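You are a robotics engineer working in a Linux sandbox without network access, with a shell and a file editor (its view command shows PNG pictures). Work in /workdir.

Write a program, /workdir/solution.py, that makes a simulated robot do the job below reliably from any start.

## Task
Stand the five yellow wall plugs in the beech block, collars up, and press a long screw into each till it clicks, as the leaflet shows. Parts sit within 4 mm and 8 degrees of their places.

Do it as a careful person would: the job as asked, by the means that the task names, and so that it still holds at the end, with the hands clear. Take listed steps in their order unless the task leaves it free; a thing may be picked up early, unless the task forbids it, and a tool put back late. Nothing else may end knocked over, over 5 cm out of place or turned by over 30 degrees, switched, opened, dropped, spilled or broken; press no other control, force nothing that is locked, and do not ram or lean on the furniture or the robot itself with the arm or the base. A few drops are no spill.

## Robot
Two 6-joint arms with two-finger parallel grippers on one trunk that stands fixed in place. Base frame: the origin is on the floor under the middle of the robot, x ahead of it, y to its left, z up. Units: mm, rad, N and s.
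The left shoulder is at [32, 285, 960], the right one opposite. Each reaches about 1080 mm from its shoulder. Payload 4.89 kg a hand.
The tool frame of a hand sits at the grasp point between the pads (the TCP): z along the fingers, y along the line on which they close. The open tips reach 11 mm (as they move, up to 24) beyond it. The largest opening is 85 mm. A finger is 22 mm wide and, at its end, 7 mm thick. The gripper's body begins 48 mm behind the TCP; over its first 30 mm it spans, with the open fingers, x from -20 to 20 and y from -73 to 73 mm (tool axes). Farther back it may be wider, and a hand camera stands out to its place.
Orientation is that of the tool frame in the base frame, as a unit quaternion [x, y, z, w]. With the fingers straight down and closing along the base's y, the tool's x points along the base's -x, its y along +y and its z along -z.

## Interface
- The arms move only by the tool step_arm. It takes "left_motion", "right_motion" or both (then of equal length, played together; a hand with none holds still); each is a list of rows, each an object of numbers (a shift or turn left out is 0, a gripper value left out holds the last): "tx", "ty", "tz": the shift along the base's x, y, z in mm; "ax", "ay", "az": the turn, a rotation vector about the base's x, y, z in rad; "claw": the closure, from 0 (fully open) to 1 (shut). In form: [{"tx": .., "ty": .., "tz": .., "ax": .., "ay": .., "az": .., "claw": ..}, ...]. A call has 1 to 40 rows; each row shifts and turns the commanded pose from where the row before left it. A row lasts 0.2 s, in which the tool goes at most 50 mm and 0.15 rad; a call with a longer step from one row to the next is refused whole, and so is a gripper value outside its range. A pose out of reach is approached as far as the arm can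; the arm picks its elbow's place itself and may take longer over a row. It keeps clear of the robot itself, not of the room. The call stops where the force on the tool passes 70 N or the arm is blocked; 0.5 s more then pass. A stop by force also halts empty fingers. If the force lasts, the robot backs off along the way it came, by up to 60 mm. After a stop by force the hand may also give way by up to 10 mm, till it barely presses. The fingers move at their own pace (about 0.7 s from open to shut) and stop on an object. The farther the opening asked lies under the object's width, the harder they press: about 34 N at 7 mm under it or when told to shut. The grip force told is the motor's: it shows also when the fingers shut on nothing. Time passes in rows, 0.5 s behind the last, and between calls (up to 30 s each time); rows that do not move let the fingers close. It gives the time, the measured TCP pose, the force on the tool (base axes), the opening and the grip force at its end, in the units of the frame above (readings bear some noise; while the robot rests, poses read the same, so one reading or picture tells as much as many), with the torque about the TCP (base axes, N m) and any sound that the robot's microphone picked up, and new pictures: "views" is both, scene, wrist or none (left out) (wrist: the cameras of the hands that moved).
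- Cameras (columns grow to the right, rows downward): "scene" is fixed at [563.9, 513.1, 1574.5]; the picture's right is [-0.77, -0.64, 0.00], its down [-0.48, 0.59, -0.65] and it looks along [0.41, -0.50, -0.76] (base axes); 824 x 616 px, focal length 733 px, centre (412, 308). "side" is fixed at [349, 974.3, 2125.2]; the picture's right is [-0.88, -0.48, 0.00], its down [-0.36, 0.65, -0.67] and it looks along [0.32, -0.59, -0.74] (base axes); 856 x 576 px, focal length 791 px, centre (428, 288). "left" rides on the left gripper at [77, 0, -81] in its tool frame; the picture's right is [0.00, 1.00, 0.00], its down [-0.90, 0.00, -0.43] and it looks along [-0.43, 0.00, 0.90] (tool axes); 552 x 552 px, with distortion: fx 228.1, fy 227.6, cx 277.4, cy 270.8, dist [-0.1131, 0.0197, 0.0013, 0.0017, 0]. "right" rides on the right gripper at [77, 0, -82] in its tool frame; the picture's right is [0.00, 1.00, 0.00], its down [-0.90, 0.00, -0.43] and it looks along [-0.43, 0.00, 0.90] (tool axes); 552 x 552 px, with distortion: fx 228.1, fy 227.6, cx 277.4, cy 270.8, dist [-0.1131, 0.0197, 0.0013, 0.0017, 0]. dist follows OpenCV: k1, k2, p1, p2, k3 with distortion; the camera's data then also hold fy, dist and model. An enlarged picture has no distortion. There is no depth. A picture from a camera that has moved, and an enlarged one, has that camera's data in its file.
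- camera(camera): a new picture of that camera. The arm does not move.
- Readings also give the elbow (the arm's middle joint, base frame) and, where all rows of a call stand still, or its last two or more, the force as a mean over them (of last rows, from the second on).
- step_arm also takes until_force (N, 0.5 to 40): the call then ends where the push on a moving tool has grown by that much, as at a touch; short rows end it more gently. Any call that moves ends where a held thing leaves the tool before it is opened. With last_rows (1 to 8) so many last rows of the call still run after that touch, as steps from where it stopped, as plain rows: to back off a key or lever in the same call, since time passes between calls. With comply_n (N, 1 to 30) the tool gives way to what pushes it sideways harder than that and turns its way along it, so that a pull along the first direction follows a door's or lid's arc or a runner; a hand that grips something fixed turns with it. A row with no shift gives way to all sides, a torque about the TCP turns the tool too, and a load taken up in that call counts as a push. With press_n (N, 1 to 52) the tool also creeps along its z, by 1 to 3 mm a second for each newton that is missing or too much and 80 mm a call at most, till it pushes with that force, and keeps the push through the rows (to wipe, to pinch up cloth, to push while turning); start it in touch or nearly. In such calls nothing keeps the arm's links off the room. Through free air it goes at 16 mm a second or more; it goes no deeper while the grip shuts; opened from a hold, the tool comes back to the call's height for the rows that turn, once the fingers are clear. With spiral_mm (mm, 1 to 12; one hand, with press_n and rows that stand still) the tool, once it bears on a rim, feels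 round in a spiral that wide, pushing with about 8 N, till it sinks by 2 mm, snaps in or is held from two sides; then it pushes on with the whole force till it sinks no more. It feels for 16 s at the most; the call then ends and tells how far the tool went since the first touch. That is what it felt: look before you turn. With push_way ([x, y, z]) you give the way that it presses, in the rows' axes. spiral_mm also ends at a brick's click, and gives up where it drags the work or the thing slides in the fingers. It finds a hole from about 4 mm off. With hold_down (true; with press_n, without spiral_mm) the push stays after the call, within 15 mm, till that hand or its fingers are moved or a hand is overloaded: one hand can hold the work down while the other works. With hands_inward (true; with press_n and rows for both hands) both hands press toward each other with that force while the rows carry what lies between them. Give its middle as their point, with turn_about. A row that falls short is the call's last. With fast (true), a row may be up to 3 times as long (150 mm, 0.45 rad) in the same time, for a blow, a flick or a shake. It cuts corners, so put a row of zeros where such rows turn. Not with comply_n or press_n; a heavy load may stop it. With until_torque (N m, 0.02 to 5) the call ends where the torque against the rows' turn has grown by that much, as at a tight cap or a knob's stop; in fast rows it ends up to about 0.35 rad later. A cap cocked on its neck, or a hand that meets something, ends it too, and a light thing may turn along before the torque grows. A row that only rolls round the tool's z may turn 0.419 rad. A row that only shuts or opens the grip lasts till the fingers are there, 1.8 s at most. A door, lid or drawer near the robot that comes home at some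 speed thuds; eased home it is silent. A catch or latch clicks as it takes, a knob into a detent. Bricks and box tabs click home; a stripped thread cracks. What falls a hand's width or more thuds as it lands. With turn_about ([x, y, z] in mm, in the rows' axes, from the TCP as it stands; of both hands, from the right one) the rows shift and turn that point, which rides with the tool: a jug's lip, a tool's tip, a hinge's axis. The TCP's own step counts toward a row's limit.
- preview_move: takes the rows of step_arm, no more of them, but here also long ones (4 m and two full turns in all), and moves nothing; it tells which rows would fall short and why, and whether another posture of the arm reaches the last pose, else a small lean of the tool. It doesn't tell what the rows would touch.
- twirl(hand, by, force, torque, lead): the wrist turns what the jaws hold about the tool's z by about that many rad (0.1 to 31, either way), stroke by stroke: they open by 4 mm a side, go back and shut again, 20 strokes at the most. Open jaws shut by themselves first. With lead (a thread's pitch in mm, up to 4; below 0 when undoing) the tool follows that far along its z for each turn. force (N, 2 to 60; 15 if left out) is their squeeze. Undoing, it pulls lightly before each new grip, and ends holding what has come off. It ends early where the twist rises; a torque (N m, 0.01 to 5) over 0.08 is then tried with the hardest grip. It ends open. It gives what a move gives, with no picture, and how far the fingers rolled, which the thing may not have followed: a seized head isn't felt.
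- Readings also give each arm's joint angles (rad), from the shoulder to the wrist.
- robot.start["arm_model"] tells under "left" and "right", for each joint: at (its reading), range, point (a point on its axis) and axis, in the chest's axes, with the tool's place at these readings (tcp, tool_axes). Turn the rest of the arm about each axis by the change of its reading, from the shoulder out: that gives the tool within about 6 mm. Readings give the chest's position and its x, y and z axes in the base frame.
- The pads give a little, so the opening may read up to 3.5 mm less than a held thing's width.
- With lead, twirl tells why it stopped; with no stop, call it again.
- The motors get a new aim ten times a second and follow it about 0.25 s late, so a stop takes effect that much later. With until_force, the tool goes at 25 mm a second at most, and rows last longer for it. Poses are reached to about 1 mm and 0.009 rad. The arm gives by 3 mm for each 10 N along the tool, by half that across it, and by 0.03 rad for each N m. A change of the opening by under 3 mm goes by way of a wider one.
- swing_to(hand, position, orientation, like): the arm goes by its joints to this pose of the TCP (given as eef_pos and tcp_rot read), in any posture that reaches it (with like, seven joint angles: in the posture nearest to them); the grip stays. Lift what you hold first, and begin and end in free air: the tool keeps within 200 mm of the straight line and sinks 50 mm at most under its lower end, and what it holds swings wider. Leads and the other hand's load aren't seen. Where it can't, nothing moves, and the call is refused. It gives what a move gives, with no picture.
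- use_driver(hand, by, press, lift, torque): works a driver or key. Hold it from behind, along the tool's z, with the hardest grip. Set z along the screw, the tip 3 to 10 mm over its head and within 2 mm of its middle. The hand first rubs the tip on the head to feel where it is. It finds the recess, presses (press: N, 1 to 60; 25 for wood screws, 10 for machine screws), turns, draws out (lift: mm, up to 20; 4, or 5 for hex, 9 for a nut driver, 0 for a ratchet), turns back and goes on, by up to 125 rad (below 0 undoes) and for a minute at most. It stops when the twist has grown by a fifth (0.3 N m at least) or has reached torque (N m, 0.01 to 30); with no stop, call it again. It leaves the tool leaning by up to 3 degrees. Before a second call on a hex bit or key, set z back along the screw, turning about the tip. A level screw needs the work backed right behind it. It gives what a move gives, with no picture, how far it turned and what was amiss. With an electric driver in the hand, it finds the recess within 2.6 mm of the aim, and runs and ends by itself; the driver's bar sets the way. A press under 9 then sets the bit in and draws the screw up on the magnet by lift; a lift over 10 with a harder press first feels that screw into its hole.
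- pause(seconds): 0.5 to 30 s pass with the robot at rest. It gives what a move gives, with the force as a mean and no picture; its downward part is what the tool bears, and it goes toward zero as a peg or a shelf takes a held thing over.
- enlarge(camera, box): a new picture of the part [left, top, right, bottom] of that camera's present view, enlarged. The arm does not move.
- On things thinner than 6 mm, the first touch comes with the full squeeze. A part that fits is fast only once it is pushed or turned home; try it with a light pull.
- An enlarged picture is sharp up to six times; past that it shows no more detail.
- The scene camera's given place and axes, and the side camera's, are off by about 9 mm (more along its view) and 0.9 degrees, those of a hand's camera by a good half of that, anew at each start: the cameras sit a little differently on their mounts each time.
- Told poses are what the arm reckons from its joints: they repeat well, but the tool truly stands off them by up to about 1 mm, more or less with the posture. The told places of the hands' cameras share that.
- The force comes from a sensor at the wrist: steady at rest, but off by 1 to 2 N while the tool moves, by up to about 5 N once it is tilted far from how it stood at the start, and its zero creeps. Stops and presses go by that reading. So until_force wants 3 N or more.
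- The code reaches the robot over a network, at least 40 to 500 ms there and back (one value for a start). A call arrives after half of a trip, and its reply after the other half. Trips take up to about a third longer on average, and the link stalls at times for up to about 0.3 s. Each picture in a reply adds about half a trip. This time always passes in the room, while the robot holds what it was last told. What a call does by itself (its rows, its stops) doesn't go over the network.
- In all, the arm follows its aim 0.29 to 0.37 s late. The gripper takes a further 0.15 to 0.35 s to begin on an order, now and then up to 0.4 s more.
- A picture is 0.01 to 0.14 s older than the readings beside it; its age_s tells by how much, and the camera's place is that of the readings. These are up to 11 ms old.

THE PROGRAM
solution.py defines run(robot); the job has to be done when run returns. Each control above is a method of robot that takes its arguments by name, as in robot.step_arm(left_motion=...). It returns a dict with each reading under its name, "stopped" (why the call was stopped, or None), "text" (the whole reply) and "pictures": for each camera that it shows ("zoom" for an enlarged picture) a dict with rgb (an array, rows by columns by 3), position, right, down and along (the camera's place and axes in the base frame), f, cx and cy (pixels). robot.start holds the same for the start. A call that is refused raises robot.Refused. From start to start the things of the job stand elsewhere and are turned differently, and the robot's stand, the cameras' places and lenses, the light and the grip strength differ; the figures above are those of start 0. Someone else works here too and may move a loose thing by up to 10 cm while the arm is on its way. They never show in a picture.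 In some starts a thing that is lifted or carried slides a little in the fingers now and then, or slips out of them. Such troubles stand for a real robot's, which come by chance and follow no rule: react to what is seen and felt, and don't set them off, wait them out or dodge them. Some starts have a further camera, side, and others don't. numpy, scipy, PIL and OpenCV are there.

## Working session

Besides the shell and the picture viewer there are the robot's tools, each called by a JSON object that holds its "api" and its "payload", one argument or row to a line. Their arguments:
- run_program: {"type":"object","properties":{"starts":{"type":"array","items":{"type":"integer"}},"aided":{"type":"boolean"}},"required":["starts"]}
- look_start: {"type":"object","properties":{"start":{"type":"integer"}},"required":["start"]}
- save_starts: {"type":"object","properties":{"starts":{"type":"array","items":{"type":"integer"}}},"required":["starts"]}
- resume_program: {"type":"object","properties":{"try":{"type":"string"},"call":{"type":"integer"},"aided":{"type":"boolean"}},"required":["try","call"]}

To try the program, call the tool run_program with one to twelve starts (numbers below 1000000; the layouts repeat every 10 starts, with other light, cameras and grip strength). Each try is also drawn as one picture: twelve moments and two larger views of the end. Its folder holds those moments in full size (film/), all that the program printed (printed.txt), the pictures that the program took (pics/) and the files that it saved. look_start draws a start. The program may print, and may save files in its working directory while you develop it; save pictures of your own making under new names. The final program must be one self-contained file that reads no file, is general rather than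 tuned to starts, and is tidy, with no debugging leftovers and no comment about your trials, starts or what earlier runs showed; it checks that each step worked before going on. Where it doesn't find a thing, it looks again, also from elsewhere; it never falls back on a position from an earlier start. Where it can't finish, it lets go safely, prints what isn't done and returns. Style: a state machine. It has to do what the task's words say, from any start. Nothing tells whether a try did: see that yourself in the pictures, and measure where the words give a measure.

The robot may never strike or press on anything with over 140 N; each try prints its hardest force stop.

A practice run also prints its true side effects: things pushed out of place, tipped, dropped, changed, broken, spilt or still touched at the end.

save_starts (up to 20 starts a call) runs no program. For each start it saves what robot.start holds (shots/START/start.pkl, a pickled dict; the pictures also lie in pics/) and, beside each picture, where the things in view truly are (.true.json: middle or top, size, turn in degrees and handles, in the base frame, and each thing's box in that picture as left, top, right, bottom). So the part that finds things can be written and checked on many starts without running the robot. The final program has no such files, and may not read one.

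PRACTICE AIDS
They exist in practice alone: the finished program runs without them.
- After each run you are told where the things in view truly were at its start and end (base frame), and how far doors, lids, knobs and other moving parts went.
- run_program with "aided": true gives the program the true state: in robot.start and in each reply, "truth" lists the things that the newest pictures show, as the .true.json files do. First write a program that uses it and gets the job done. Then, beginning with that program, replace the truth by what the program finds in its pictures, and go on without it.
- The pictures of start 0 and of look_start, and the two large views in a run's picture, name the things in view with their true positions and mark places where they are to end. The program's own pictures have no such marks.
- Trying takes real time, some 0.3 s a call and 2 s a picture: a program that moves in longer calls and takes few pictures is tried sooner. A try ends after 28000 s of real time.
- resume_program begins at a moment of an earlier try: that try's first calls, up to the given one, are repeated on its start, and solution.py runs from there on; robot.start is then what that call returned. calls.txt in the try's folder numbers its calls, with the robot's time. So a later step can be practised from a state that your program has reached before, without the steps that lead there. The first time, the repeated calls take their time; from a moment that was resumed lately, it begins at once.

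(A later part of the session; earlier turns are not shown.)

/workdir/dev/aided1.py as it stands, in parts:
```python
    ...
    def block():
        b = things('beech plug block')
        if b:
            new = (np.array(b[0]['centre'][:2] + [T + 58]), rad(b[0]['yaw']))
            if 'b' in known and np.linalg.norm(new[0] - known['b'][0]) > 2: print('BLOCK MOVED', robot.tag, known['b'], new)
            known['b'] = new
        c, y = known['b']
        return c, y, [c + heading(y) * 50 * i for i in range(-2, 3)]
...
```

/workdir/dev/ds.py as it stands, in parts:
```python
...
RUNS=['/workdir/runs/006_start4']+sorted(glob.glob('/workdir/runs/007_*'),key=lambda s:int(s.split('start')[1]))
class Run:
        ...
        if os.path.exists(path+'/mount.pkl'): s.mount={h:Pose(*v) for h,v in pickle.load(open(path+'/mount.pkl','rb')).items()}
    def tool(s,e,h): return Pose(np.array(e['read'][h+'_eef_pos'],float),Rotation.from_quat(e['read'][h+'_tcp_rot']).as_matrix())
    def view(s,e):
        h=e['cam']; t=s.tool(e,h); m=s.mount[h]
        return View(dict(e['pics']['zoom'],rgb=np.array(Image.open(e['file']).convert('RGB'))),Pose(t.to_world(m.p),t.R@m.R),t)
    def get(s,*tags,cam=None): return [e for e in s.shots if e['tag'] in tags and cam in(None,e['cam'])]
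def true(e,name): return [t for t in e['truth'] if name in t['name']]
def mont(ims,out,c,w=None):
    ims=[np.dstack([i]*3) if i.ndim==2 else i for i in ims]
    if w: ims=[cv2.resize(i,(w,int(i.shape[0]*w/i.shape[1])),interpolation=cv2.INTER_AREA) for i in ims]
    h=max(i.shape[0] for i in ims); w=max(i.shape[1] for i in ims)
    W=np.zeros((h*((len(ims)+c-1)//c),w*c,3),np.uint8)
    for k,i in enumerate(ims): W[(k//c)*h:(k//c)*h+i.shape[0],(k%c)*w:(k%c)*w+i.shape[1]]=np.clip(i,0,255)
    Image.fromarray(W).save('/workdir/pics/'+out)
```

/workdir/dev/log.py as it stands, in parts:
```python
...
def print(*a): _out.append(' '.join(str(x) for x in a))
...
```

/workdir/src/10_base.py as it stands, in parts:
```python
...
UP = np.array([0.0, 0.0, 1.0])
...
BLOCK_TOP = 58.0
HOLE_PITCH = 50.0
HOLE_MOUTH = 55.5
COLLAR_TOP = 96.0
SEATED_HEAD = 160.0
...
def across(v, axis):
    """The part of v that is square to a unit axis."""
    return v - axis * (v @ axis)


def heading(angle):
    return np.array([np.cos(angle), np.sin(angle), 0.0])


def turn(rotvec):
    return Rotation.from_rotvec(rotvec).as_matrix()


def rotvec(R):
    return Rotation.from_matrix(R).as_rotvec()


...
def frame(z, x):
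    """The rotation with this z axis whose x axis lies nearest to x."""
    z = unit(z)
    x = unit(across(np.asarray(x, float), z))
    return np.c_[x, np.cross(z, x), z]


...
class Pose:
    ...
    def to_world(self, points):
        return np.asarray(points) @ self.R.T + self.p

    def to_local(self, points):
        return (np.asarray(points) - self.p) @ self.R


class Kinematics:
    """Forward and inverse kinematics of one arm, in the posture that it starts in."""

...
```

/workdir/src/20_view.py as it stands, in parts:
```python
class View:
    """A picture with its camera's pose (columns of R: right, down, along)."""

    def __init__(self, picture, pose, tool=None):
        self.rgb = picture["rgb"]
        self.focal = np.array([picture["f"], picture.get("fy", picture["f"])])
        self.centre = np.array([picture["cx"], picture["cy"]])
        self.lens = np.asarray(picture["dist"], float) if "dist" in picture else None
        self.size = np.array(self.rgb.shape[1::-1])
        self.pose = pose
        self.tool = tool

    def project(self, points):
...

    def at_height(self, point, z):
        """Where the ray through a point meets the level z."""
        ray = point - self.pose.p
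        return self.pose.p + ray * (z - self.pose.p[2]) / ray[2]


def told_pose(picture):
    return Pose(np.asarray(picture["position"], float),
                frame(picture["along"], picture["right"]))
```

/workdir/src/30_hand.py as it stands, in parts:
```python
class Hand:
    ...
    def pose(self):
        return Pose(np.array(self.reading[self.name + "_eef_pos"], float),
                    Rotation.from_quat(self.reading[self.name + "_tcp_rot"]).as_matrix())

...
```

View /workdir/pics/a.png

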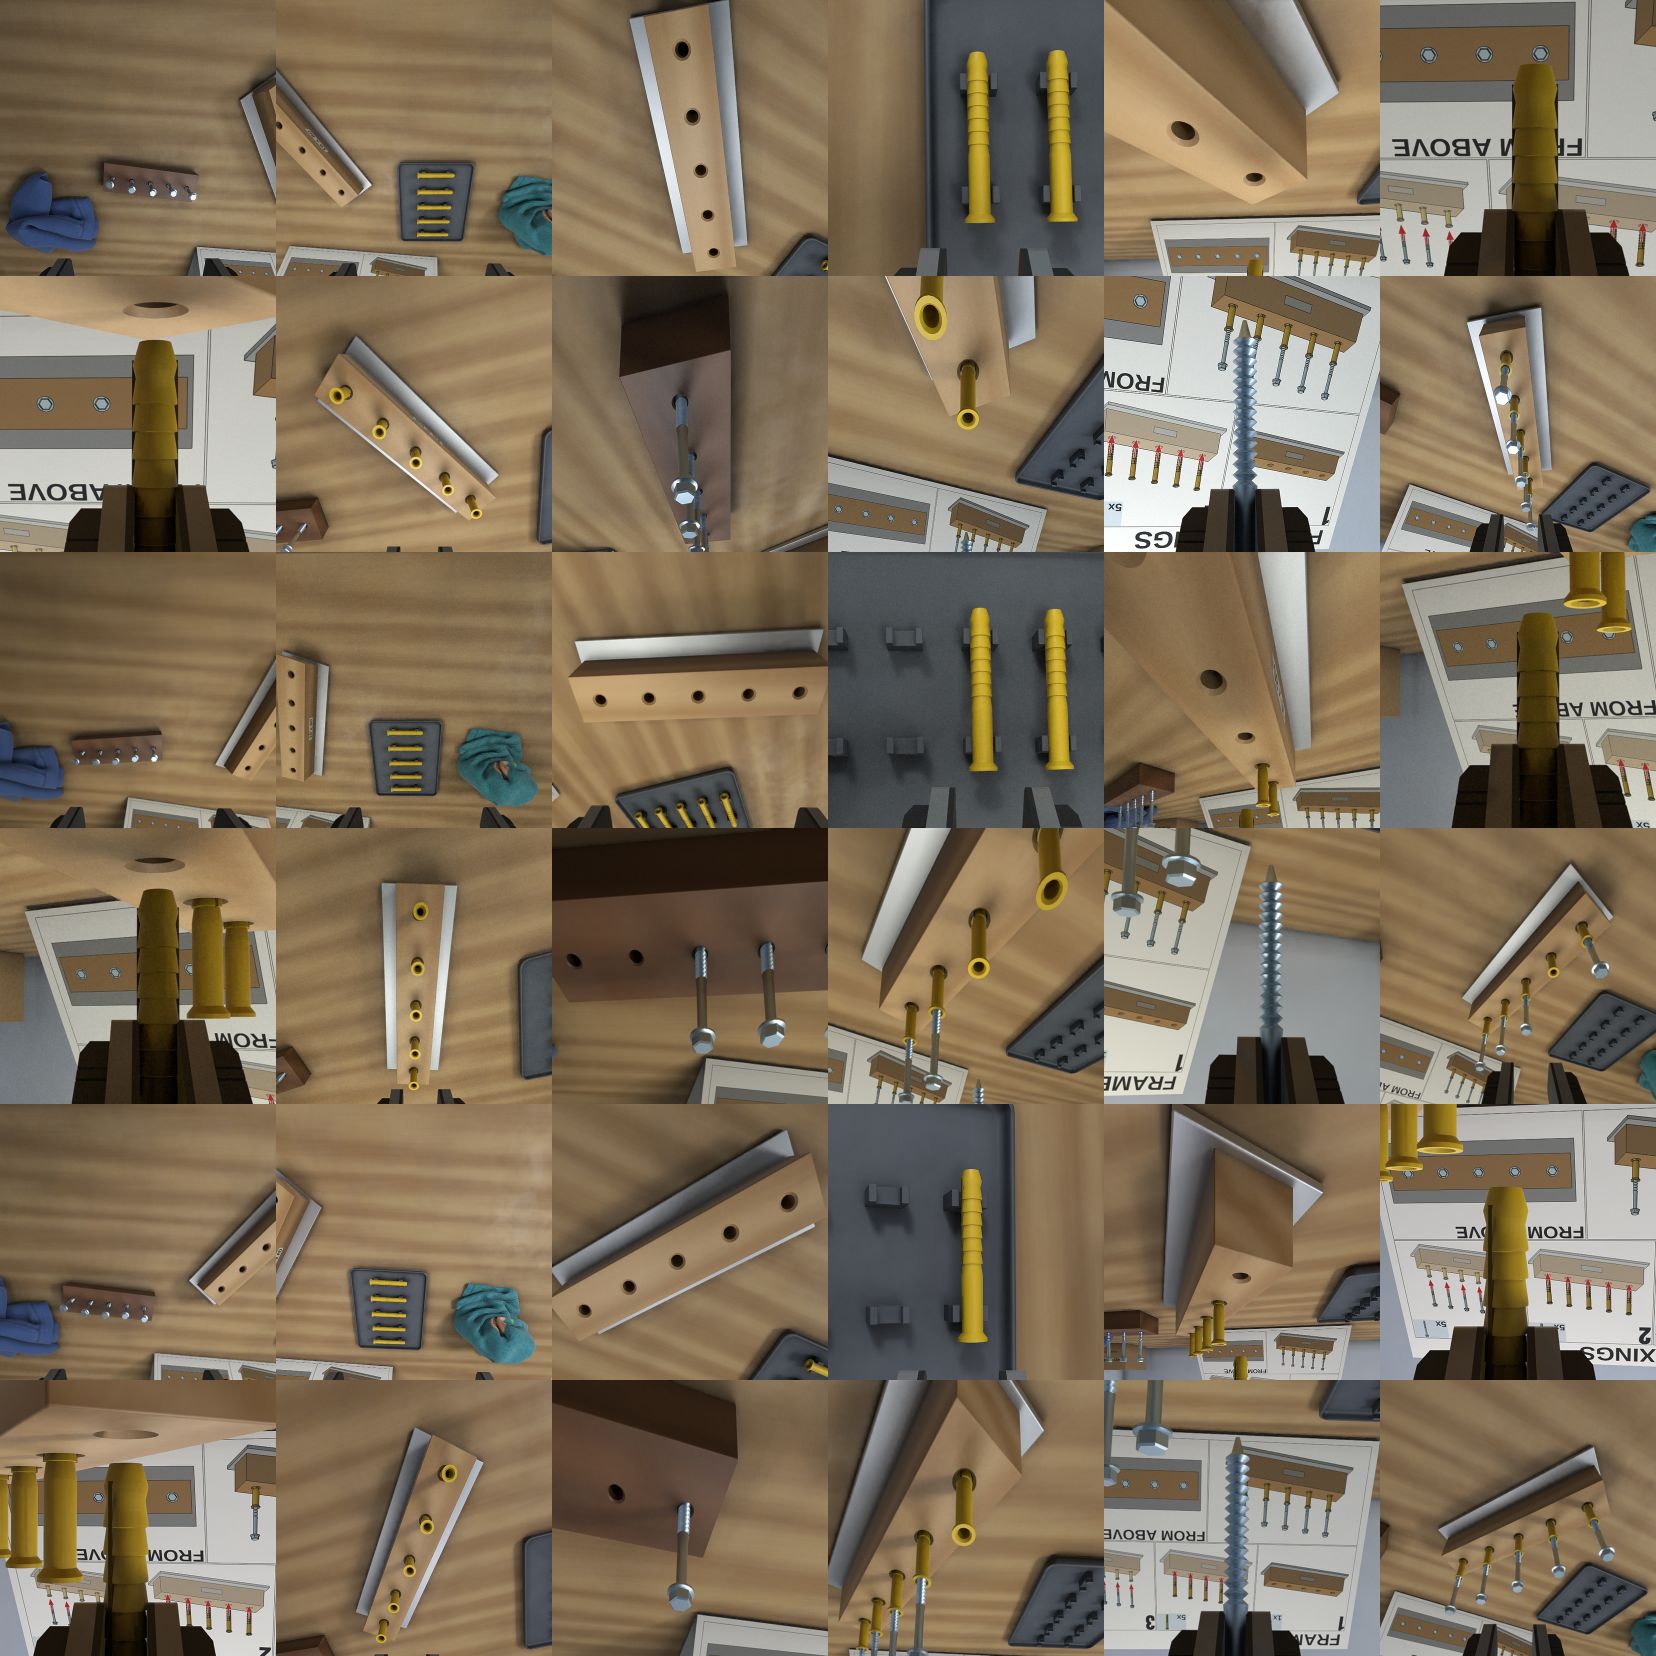

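```bash
cd /workdir
python3 - <<'E'
s=open('/workdir/src/20_view.py').read()
s=s.replace('''    def at_height(self''','''    def sample(self, image, points):
        """The image's values at a two-dimensional array of points, and which of them are in view."""
        pixels = (self.project(points) - 0.5).astype(np.float32)
        inside = np.all((pixels >= 0) & (pixels <= self.size - 1), axis=-1)
        return cv2.remap(image, pixels, None, cv2.INTER_LINEAR, borderMode=cv2.BORDER_REPLICATE), inside

    def at_height(self''')
s+='''

class Plan:
    """A view resampled onto a level plane, as if seen from straight above."""

    def __init__(self, view, middle, radius, step):
        self.view, self.step = view, step
        count = int(radius / step)
        self.corner = middle - step * np.array([count, count, 0])
        rows, cols = np.mgrid[:2 * count + 1, :2 * count + 1]
        image = view.rgb.astype(np.float32)
        pixel = np.linalg.norm(middle - view.pose.p) / view.focal[0]
        if step > 1.2 * pixel:
            image = cv2.GaussianBlur(image, (0, 0), 0.4 * step / pixel)
        self.rgb, self.inside = view.sample(image, self.point(rows, cols))

    def point(self, row, col):
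        return self.corner + self.step * np.stack([row, col, np.zeros_like(row)], axis=-1)
'''
open('/workdir/src/20_view.py','w').write(s)
E
cat > dev/v2.py <<'E'
from ds import *
ims=[]
for p in RUNS[:10]:
    r=Run(p); row=[]
    b=true(r.get('calib')[0],'block')[0]; c=np.array(b['centre'][:2]+[798.]); holes=[c+heading(np.radians(b['yaw']))*50*i for i in range(-2,3)]
    for e,k in zip(r.get('calib')[:5],(0,4,1,2,3)): row.append(Plan(r.view(e),holes[k],16,0.25).rgb)
    for e in r.get('plug_hover')[:2]:
        v=r.view(e); h=min(holes,key=lambda h:np.linalg.norm((h-v.tool.to_world([0,0,18]))[:2])); row.append(Plan(v,h,16,0.25).rgb)
    for e in r.get('screw_hover')[1:3]:
        v=r.view(e); h=min(holes,key=lambda h:np.linalg.norm((h-v.tool.to_world([0,0,18]))[:2])); row.append(Plan(v,h+UP*38,16,0.25).rgb)
    for e in r.get('screw_pre')[:2]+r.get('survey')[-1:]:
        v=r.view(e); t=min(true(e,'screw'),key=lambda t:np.linalg.norm((t['centre']-v.tool.to_world([0,0,18]))[:2])); row.append(Plan(v,np.array(t['centre'])+UP*42,16,0.25).rgb)
    ims+=row
    print(r.name,[np.median(r.view(e).rgb[:200].reshape(-1,3),0) for e in r.get('survey')])
mont(ims,'a.png',12)
E
cd dev; python3 v2.py
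```

```text
4 [array([110.,  96.,  70.]), array([125., 107.,  77.]), array([126., 108.,  79.]), array([119., 102.,  74.]), array([121., 106.,  78.])]
1 [array([115.,  96.,  71.]), array([124., 103.,  74.]), array([135., 113.,  82.]), array([138., 115.,  84.]), array([124., 104.,  77.])]
2 [array([102.,  85.,  60.]), array([105.,  93.,  68.]), array([112.,  99.,  74.]), array([120., 106.,  79.]), array([101.,  84.,  59.])]
3 [array([102.,  90.,  67.]), array([119., 100.,  73.]), array([130., 109.,  79.]), array([125., 105.,  76.]), array([99., 87., 64.])]
5 [array([111.,  91.,  63.]), array([120.,  99.,  69.]), array([129., 107.,  75.]), array([138., 114.,  81.]), array([124., 101.,  70.])]
6 [array([108.,  87.,  65.]), array([115.,  94.,  71.]), array([131., 107.,  82.]), array([123., 101.,  77.]), array([112.,  91.,  68.])]
7 [array([127., 113.,  90.]), array([137., 120.,  94.]), array([145., 128., 100.]), array([155., 137., 107.]), array([139., 124.,  99.])]
8 [array([150., 128.,  94.]), array([160., 137., 101.]), array([199., 172., 128.]), array([169., 146., 109.]), array([153., 130.,  96.])]
9 [array([135., 111.,  82.]), array([143., 117.,  85.]), array([160., 132.,  97.]), array([146., 121.,  89.]), array([119.,  98.,  72.])]
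10 [array([125., 103.,  76.]), array([149., 122.,  91.]), array([153., 127.,  94.]), array([144., 119.,  89.]), array([128., 106.,  78.])]
```

View /workdir/pics/a.png

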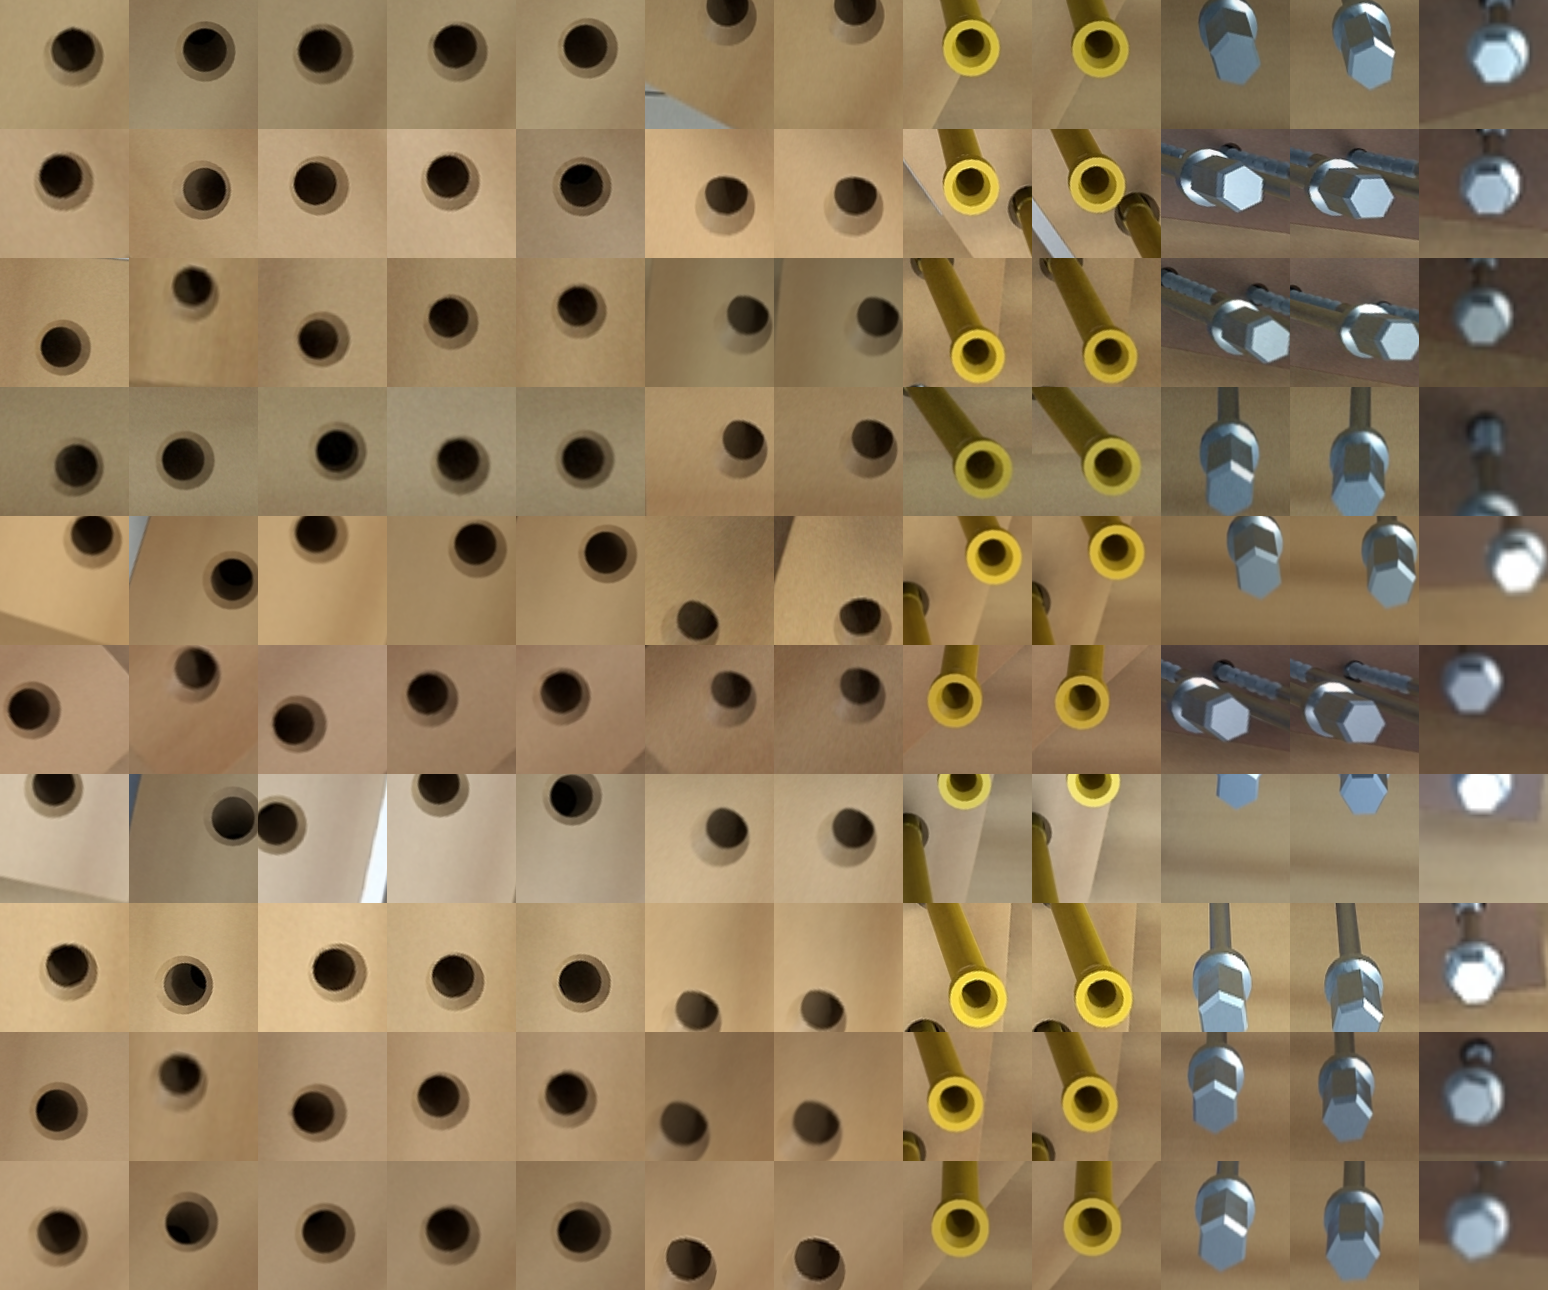

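```bash
cd /workdir; python3 - <<'E'
s=open('/workdir/src/10_base.py').read()
s=s.replace("HOLE_MOUTH = 55.5\n","BORE_RADIUS = 5.4\nCHAMFER = 2.1\n")
s=s.replace('''    def to_local(self, points):
        return (np.asarray(points) - self.p) @ self.R
''','''    def to_local(self, points):
        return (np.asarray(points) - self.p) @ self.R

    def times(self, other):
        return Pose(self.to_world(other.p), self.R @ other.R)
''')
open('/workdir/src/10_base.py','w').write(s)
s=open('/workdir/src/20_view.py').read()
s=s.replace('''    def __init__(self, picture, pose, tool=None):''','''    def __init__(self, picture, correction):''')
s=s.replace('''        self.pose = pose
        self.tool = tool
''','''        self.told = Pose(np.asarray(picture["position"], float), frame(picture["along"], picture["right"]))
        self.pose = self.told.times(correction)
''')
a=s.index('def told_pose'); b=s.index('class Plan')
s=s[:a]+s[b:]
open('/workdir/src/20_view.py','w').write(s)
s=open('/workdir/dev/ds.py').read()
a=s.index("        s.name="); b=s.index("    def tool(")
s=s[:a]+'''        s.name=path.split('start')[1]; s.corr={h:Pose(np.zeros(3),np.eye(3)) for h in('left','right')}
        if os.path.exists(path+'/corr.pkl'): s.corr={h:Pose(*v) for h,v in pickle.load(open(path+'/corr.pkl','rb')).items()}
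'''+s[b:]
a=s.index("        h=e['cam']; t="); b=s.index("    def get(")
s=s[:a]+'''        h=e['cam']; v=View(dict(e['pics']['zoom'],rgb=np.array(Image.open(e['file']).convert('RGB'))),s.corr[h]); v.tool=s.tool(e,h); return v
'''+s[b:]
open('/workdir/dev/ds.py','w').write(s)
E
cat > src/25_find.py <<'E'


def brightness(rgb):
    return np.log(rgb.mean(axis=-1) + 4)


def yellowness(rgb):
    """About 0.55 on a plug, in light or shade, and under 0.2 on everything round it."""
    r, g, b = np.moveaxis(rgb, -1, 0)
    return np.minimum(2 * g - r - b, r - b) / (g + 15)


def coolness(rgb):
    """About -0.2 on wood and about zero or more on steel."""
    r, _, b = np.moveaxis(rgb, -1, 0)
    return (b - r) / (b + r + 20)


def ring_mean(image, step, inner, outer, sectors=1):
    """For each pixel, the image's mean over the sectors of a ring round it."""
    count = int(outer / step) + 1
    rows, cols = np.mgrid[-count:count + 1, -count:count + 1] * step
    radius = np.hypot(rows, cols)
    ring = np.clip((outer - radius) / step + 0.5, 0, 1) * np.clip((radius - inner) / step + 0.5 + (inner == 0), 0, 1)
    sector = (np.arctan2(rows, cols) / (2 * np.pi) % 1 * sectors).astype(int)
    kernels = [(ring * (sector == k)).astype(np.float32) for k in range(sectors)]
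    means = [cv2.filter2D(image, -1, k / k.sum(), borderType=cv2.BORDER_REPLICATE) for k in kernels]
    return means[0] if sectors == 1 else np.array(means)


def peaks(plan, score, least, apart):
    """The local maxima of a score over a plan, best first, as (score, point)."""
    score = np.where(ndimage.minimum_filter(plan.inside, int(12 / plan.step)), score, -np.inf)
    found = (score == ndimage.maximum_filter(score, int(2 * apart / plan.step) + 1)) & (score > least)
    result = []
    for row, col in np.argwhere(found):
        patch = score[max(row - 1, 0):row + 2, max(col - 1, 0):col + 2]
        nudge = np.zeros(2)
        if patch.shape == (3, 3) and np.all(np.isfinite(patch)):
            low, high = np.array([patch[0, 1], patch[1, 0]]), np.array([patch[2, 1], patch[1, 2]])
            nudge = (high - low) / (2 * (2 * patch[1, 1] - low - high) + 1e-9)
        result.append((score[row, col], plan.point(row + nudge[0], col + nudge[1])))
    return sorted(result, key=lambda item: -item[0])


def sight_run(view, point):
    """How far the line of sight to a point runs along the level for each mm that it sinks."""
    ray = point - view.pose.p
    return across(ray, UP) / -ray[2]


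def centre_hole(view, guess):
    """The middle of a hole's rim, from the dark part of its bore that shows; None if there is none."""
    plan = Plan(view, guess, 12, 0.2)
    grey = cv2.GaussianBlur(plan.rgb.mean(axis=-1), (0, 0), 1.0)
    offsets = plan.point(*np.indices(grey.shape)) - guess
    radius = np.linalg.norm(offsets, axis=-1)
    dark, wood = np.percentile(grey[radius < 3], 70), np.median(grey[(radius > 9) & (radius < 12)])
    labels, _ = ndimage.label(grey < dark + 0.33 * (wood - dark))
    core = np.bincount(labels[radius < 3], minlength=2)
    blob = ndimage.binary_fill_holes(labels == 1 + np.argmax(core[1:]))
    bore = np.linalg.norm(offsets + CHAMFER * sight_run(view, guess), axis=-1) < BORE_RADIUS
    expected = bore & (radius < BORE_RADIUS + CHAMFER)
    if dark > 0.7 * wood or not 0.55 < blob.sum() / max(expected.sum(), 1) < 1.6 or not plan.inside[blob].all():
        return None
    return guess + offsets[blob].mean(axis=0) - offsets[expected].mean(axis=0)


def find_holes(view, middle, radius):
    """Empty holes at the level of middle."""
    plan = Plan(view, middle, radius, 1.0)
    light = brightness(plan.rgb)
    score = ring_mean(light, 1.0, 8, 11, 6).min(axis=0) - ring_mean(light, 1.0, 0, 3.5)
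    wooden = ring_mean(coolness(plan.rgb), 1.0, 8, 11) < -0.04
    holes = [centre_hole(view, point) for _, point in peaks(plan, score * wooden, 0.3, 10)[:20]]
    return [hole for hole in holes if hole is not None]


def best_row(points, least, slack):
    """The five evenly spaced places that the most points fit, with the points by place; or None."""
    best = None
    for a, b in itertools.combinations(points, 2):
        for apart in range(1, 5):
            step = (b - a) / apart
            if abs(np.linalg.norm(step) / HOLE_PITCH - 1) > slack:
                continue
            for first in range(5 - apart):
                places = a + step * (np.arange(5) - first)[:, None]
                gaps = np.linalg.norm(places[:, None] - np.array(points), axis=-1)
                matched = {k: points[gaps[k].argmin()] for k in range(5) if gaps[k].min() < 3.5}
                score = len(matched) - 0.05 * np.sum(gaps.min(axis=1)[list(matched)])
                if len(matched) >= least and (best is None or score > best[0]):
                    best = score, places, matched
    return best and best[1:]


@dataclass
class Block:
    """The beech block: the middle of its top and the direction of its row of holes."""
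    middle: np.ndarray
    yaw: float

    @property
    def holes(self):
        return self.middle + HOLE_PITCH * np.arange(-2, 3)[:, None] * heading(self.yaw)

    @property
    def table(self):
        return self.middle[2] - BLOCK_TOP

    def outline(self, margin=25):
        along, side = heading(self.yaw) * (2 * HOLE_PITCH + margin), heading(self.yaw + np.pi / 2) * margin
        return [self.middle + a * along + b * side for a in (-1, 1) for b in (-1, 1)]


def calibrate(sightings, block):
    """Fits a hand camera's mounting error and the block to views of the holes.

    Each sighting is a view with the points that it showed, by hole number. Gives the correction,
    the block and how far the worst view disagrees, in mm."""
    rays = [(view.told, list(seen), view.pose.to_local(np.array(list(seen.values())))) for view, seen in sightings]

    def unpack(x):
        return Pose(x[:3], turn(x[3:6] / 100)), Block(block.middle + x[6:9], block.yaw + x[9] / 100)

    def misfits(x):
        correction, fitted = unpack(x)
        result = []
        for told, numbers, ray in rays:
            local = told.times(correction).to_local(fitted.holes[numbers])
            result.append(local[:, :2] - ray[:, :2] * local[:, 2:] / ray[:, 2:])
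        return result

    def residuals(x):
        terms = [x[:3] / 6, x[3:6] / 0.8]
        for misfit in misfits(x):
            common = misfit.mean(axis=0)
            terms += [common / 0.4, (misfit - common).ravel() / 0.15]
        return np.concatenate(terms)

    x = least_squares(residuals, np.zeros(10), loss="soft_l1", f_scale=2.0).x
    return *unpack(x), max(np.linalg.norm(misfit, axis=1).mean() for misfit in misfits(x))
E
cat > dev/c1.py <<'E'
from ds import *
import time
ims=[]
for p in RUNS:
    if os.path.exists(p+'/corr.pkl'): os.remove(p+'/corr.pkl')
    r=Run(p); out={}
    for h in('left','right'):
        es=r.get('calib',cam=h); b=true(es[0],'block')[0]; B=Block(np.array(b['centre'][:2]+[798.]),np.radians(b['yaw']))
        S=[]; t0=time.process_time(); n=[]
        for e in es:
            v=r.view(e); hs=find_holes(v,B.middle,140); row=best_row(hs,3,0.08); n.append((len(hs),len(row[1]) if row else 0))
            if row: S.append((v,{int(np.argmin(np.linalg.norm(B.holes-q,axis=1))):q for q in row[1].values()}))
        c,F,worst=calibrate(S,B); out[h]=(c.p,c.R)
        print(r.name,h,n,'corr',c.p,np.degrees(rotvec(c.R)),'blk',F.middle-B.middle,'%.2f worst %.2f t%.1f'%(np.degrees(F.yaw-B.yaw),worst,time.process_time()-t0))
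    pickle.dump(out,open(p+'/corr.pkl','wb'))
    r=Run(p)
    for tag,h in(('plug_gripped','left'),('screw_lifted','right')):
        e=r.get(tag)[0]; v=r.view(e); im=cv2.resize(v.rgb,None,fx=2,fy=2); w=e['read'][h+'_grip_width']/2
        for s in(-1,1):
            px=v.project(v.tool.to_world([[11,s*w,0],[11,s*w,20],[7,s*w,24],[7,s*(w+6.5),24],[11,s*(w+6.5),20],[11,s*(w+6.5),0]]))*2
            cv2.polylines(im,[np.round(px*16).astype(np.int32)],False,(255,0,0),1,cv2.LINE_AA,4)
        c=(v.project(v.tool.to_world([11,0,20]))*2).astype(int); im=cv2.copyMakeBorder(im,200,200,200,200,0); c+=200
        ims.append(np.clip(im[c[1]-70:c[1]+70,c[0]-180:c[0]+180].astype(float)*1.6,0,255))
mont(ims,'a.png',4)
E
cd dev; python3 c1.py
```

```text
4 left [(5, 5), (5, 5), (11, 5), (12, 5), (7, 5)] corr [-2.03  3.47 14.06] [ 0.23 -0.07  0.09] blk [ 1.77  0.7  -0.58] 0.62 worst 0.36 t0.7
4 right [(7, 5), (13, 5), (6, 5), (12, 5), (8, 5)] corr [-2.84  1.14  3.82] [-0.05  0.01  0.18] blk [-0.31  0.4   0.77] 0.67 worst 0.25 t0.8
1 left [(5, 5), (5, 5), (5, 5), (6, 5), (5, 5)] corr [-2.7  -0.68 -2.8 ] [-0.01 -0.53  0.  ] blk [-0.84  0.29 -0.65] 0.18 worst 0.21 t0.6
1 right [(5, 5), (5, 5), (5, 5), (5, 5), (6, 5)] corr [-0.53  2.94 -0.45] [ 0.27 -0.04 -0.06] blk [-0.4   0.32 -0.48] 0.32 worst 0.33 t0.6
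2 left [(5, 5), (5, 5), (6, 5), (5, 5), (5, 5)] corr [-7.05  1.36  2.12] [-0.12 -0.09 -0.02] blk [-0.36  0.89  0.25] -0.74 worst 0.22 t0.6
2 right [(7, 5), (5, 5), (9, 5), (8, 5), (6, 5)] corr [  1.21   4.35 -17.74] [-0.03 -0.03  0.01] blk [-0.34  0.86 -1.03] -0.44 worst 0.40 t0.7
3 left [(5, 5), (5, 5), (5, 5), (8, 5), (5, 5)] corr [-5.31  2.25  1.37] [-0.04 -0.43 -0.2 ] blk [ 0.38  0.12 -0.29] -0.03 worst 0.17 t0.6
3 right [(5, 5), (5, 5), (5, 5), (7, 5), (5, 5)] corr [-1.17 -1.3  -2.48] [0.31 0.11 0.26] blk [ 0.09  0.62 -0.36] 0.26 worst 0.30 t0.6
5 left [(5, 5), (5, 5), (11, 5), (6, 5), (5, 5)] corr [ -4.8    2.63 -13.47] [ 0.29 -0.07  0.04] blk [ 0.18 -0.03 -0.3 ] -0.17 worst 0.26 t0.6
5 right [(5, 5), (5, 5), (11, 5), (5, 5), (5, 5)] corr [-5.44  4.92 -2.13] [ 0.05 -0.6  -0.64] blk [-0.68  0.39  0.75] -0.17 worst 0.23 t0.7
6 left [(5, 5), (5, 5), (5, 5), (5, 5), (5, 5)] corr [-2.88  2.22 -0.33] [-0.11 -0.3   0.55] blk [ 0.68  0.49 -2.26] -0.63 worst 0.68 t0.6
6 right [(5, 5), (5, 5), (5, 5), (7, 5), (6, 5)] corr [ 2.88  3.38 -4.53] [-0.23  0.33  0.03] blk [-0.26  0.52 -1.76] -0.19 worst 0.26 t0.6
7 left [(5, 5), (5, 5), (5, 5), (5, 5), (5, 5)] corr [-1.19  0.62  2.46] [0.19 0.11 0.12] blk [-0.02  0.3  -1.14] 0.53 worst 0.15 t0.6
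7 right [(5, 5), (5, 5), (5, 5), (5, 5), (5, 5)] corr [-2.53  8.09  4.32] [-0.46  0.17 -0.04] blk [ 0.65 -0.45 -1.93] -0.25 worst 0.23 t0.6
8 left [(5, 5), (5, 5), (6, 5), (5, 5), (5, 5)] corr [ -0.66  -0.19 -11.24] [0.54 0.08 0.04] blk [-0.02  0.4  -1.14] 0.12 worst 0.26 t0.6
8 right [(6, 5), (5, 5), (9, 5), (6, 5), (6, 5)] corr [ 1.63 -2.09 -6.63] [-0.09 -0.1  -0.16] blk [-0.49  0.18 -0.86] 0.43 worst 0.23 t0.6
9 left [(5, 5), (5, 5), (6, 5), (5, 5), (5, 5)] corr [ 1.72 -5.39  4.23] [ 0.57 -0.18 -0.16] blk [1.3  0.08 0.09] 0.07 worst 0.20 t0.6
9 right [(5, 5), (6, 5), (13, 5), (7, 5), (6, 5)] corr [ 2.83  2.95 -3.43] [ 0.33  0.09 -0.04] blk [ 0.98  0.41 -1.24] -0.68 worst 0.30 t0.7
10 left [(5, 5), (5, 5), (7, 5), (5, 5), (5, 5)] corr [ 2.72 -2.91 -1.61] [0.69 0.34 0.35] blk [ 0.5  -0.06 -0.54] -0.23 worst 0.31 t0.6
10 right [(7, 5), (5, 5), (5, 5), (6, 5), (7, 5)] corr [ 2.8  -1.69  3.48] [ 0.17 -0.28 -0.11] blk [ 0.21 -0.08 -0.8 ] -0.02 worst 0.42 t0.6
13 left [(6, 5), (5, 5), (5, 5), (6, 5), (5, 5)] corr [ 1.84 -4.59  1.82] [-0.07 -0.44  0.22] blk [ 1.18  0.38 -1.56] 0.12 worst 0.29 t0.6
13 right [(5, 5), (5, 5), (5, 5), (9, 5), (5, 5)] corr [  1.62   5.74 -10.5 ] [-0.02 -0.33 -0.37] blk [ 0.95  0.81 -3.24] 0.05 worst 0.83 t0.6
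```

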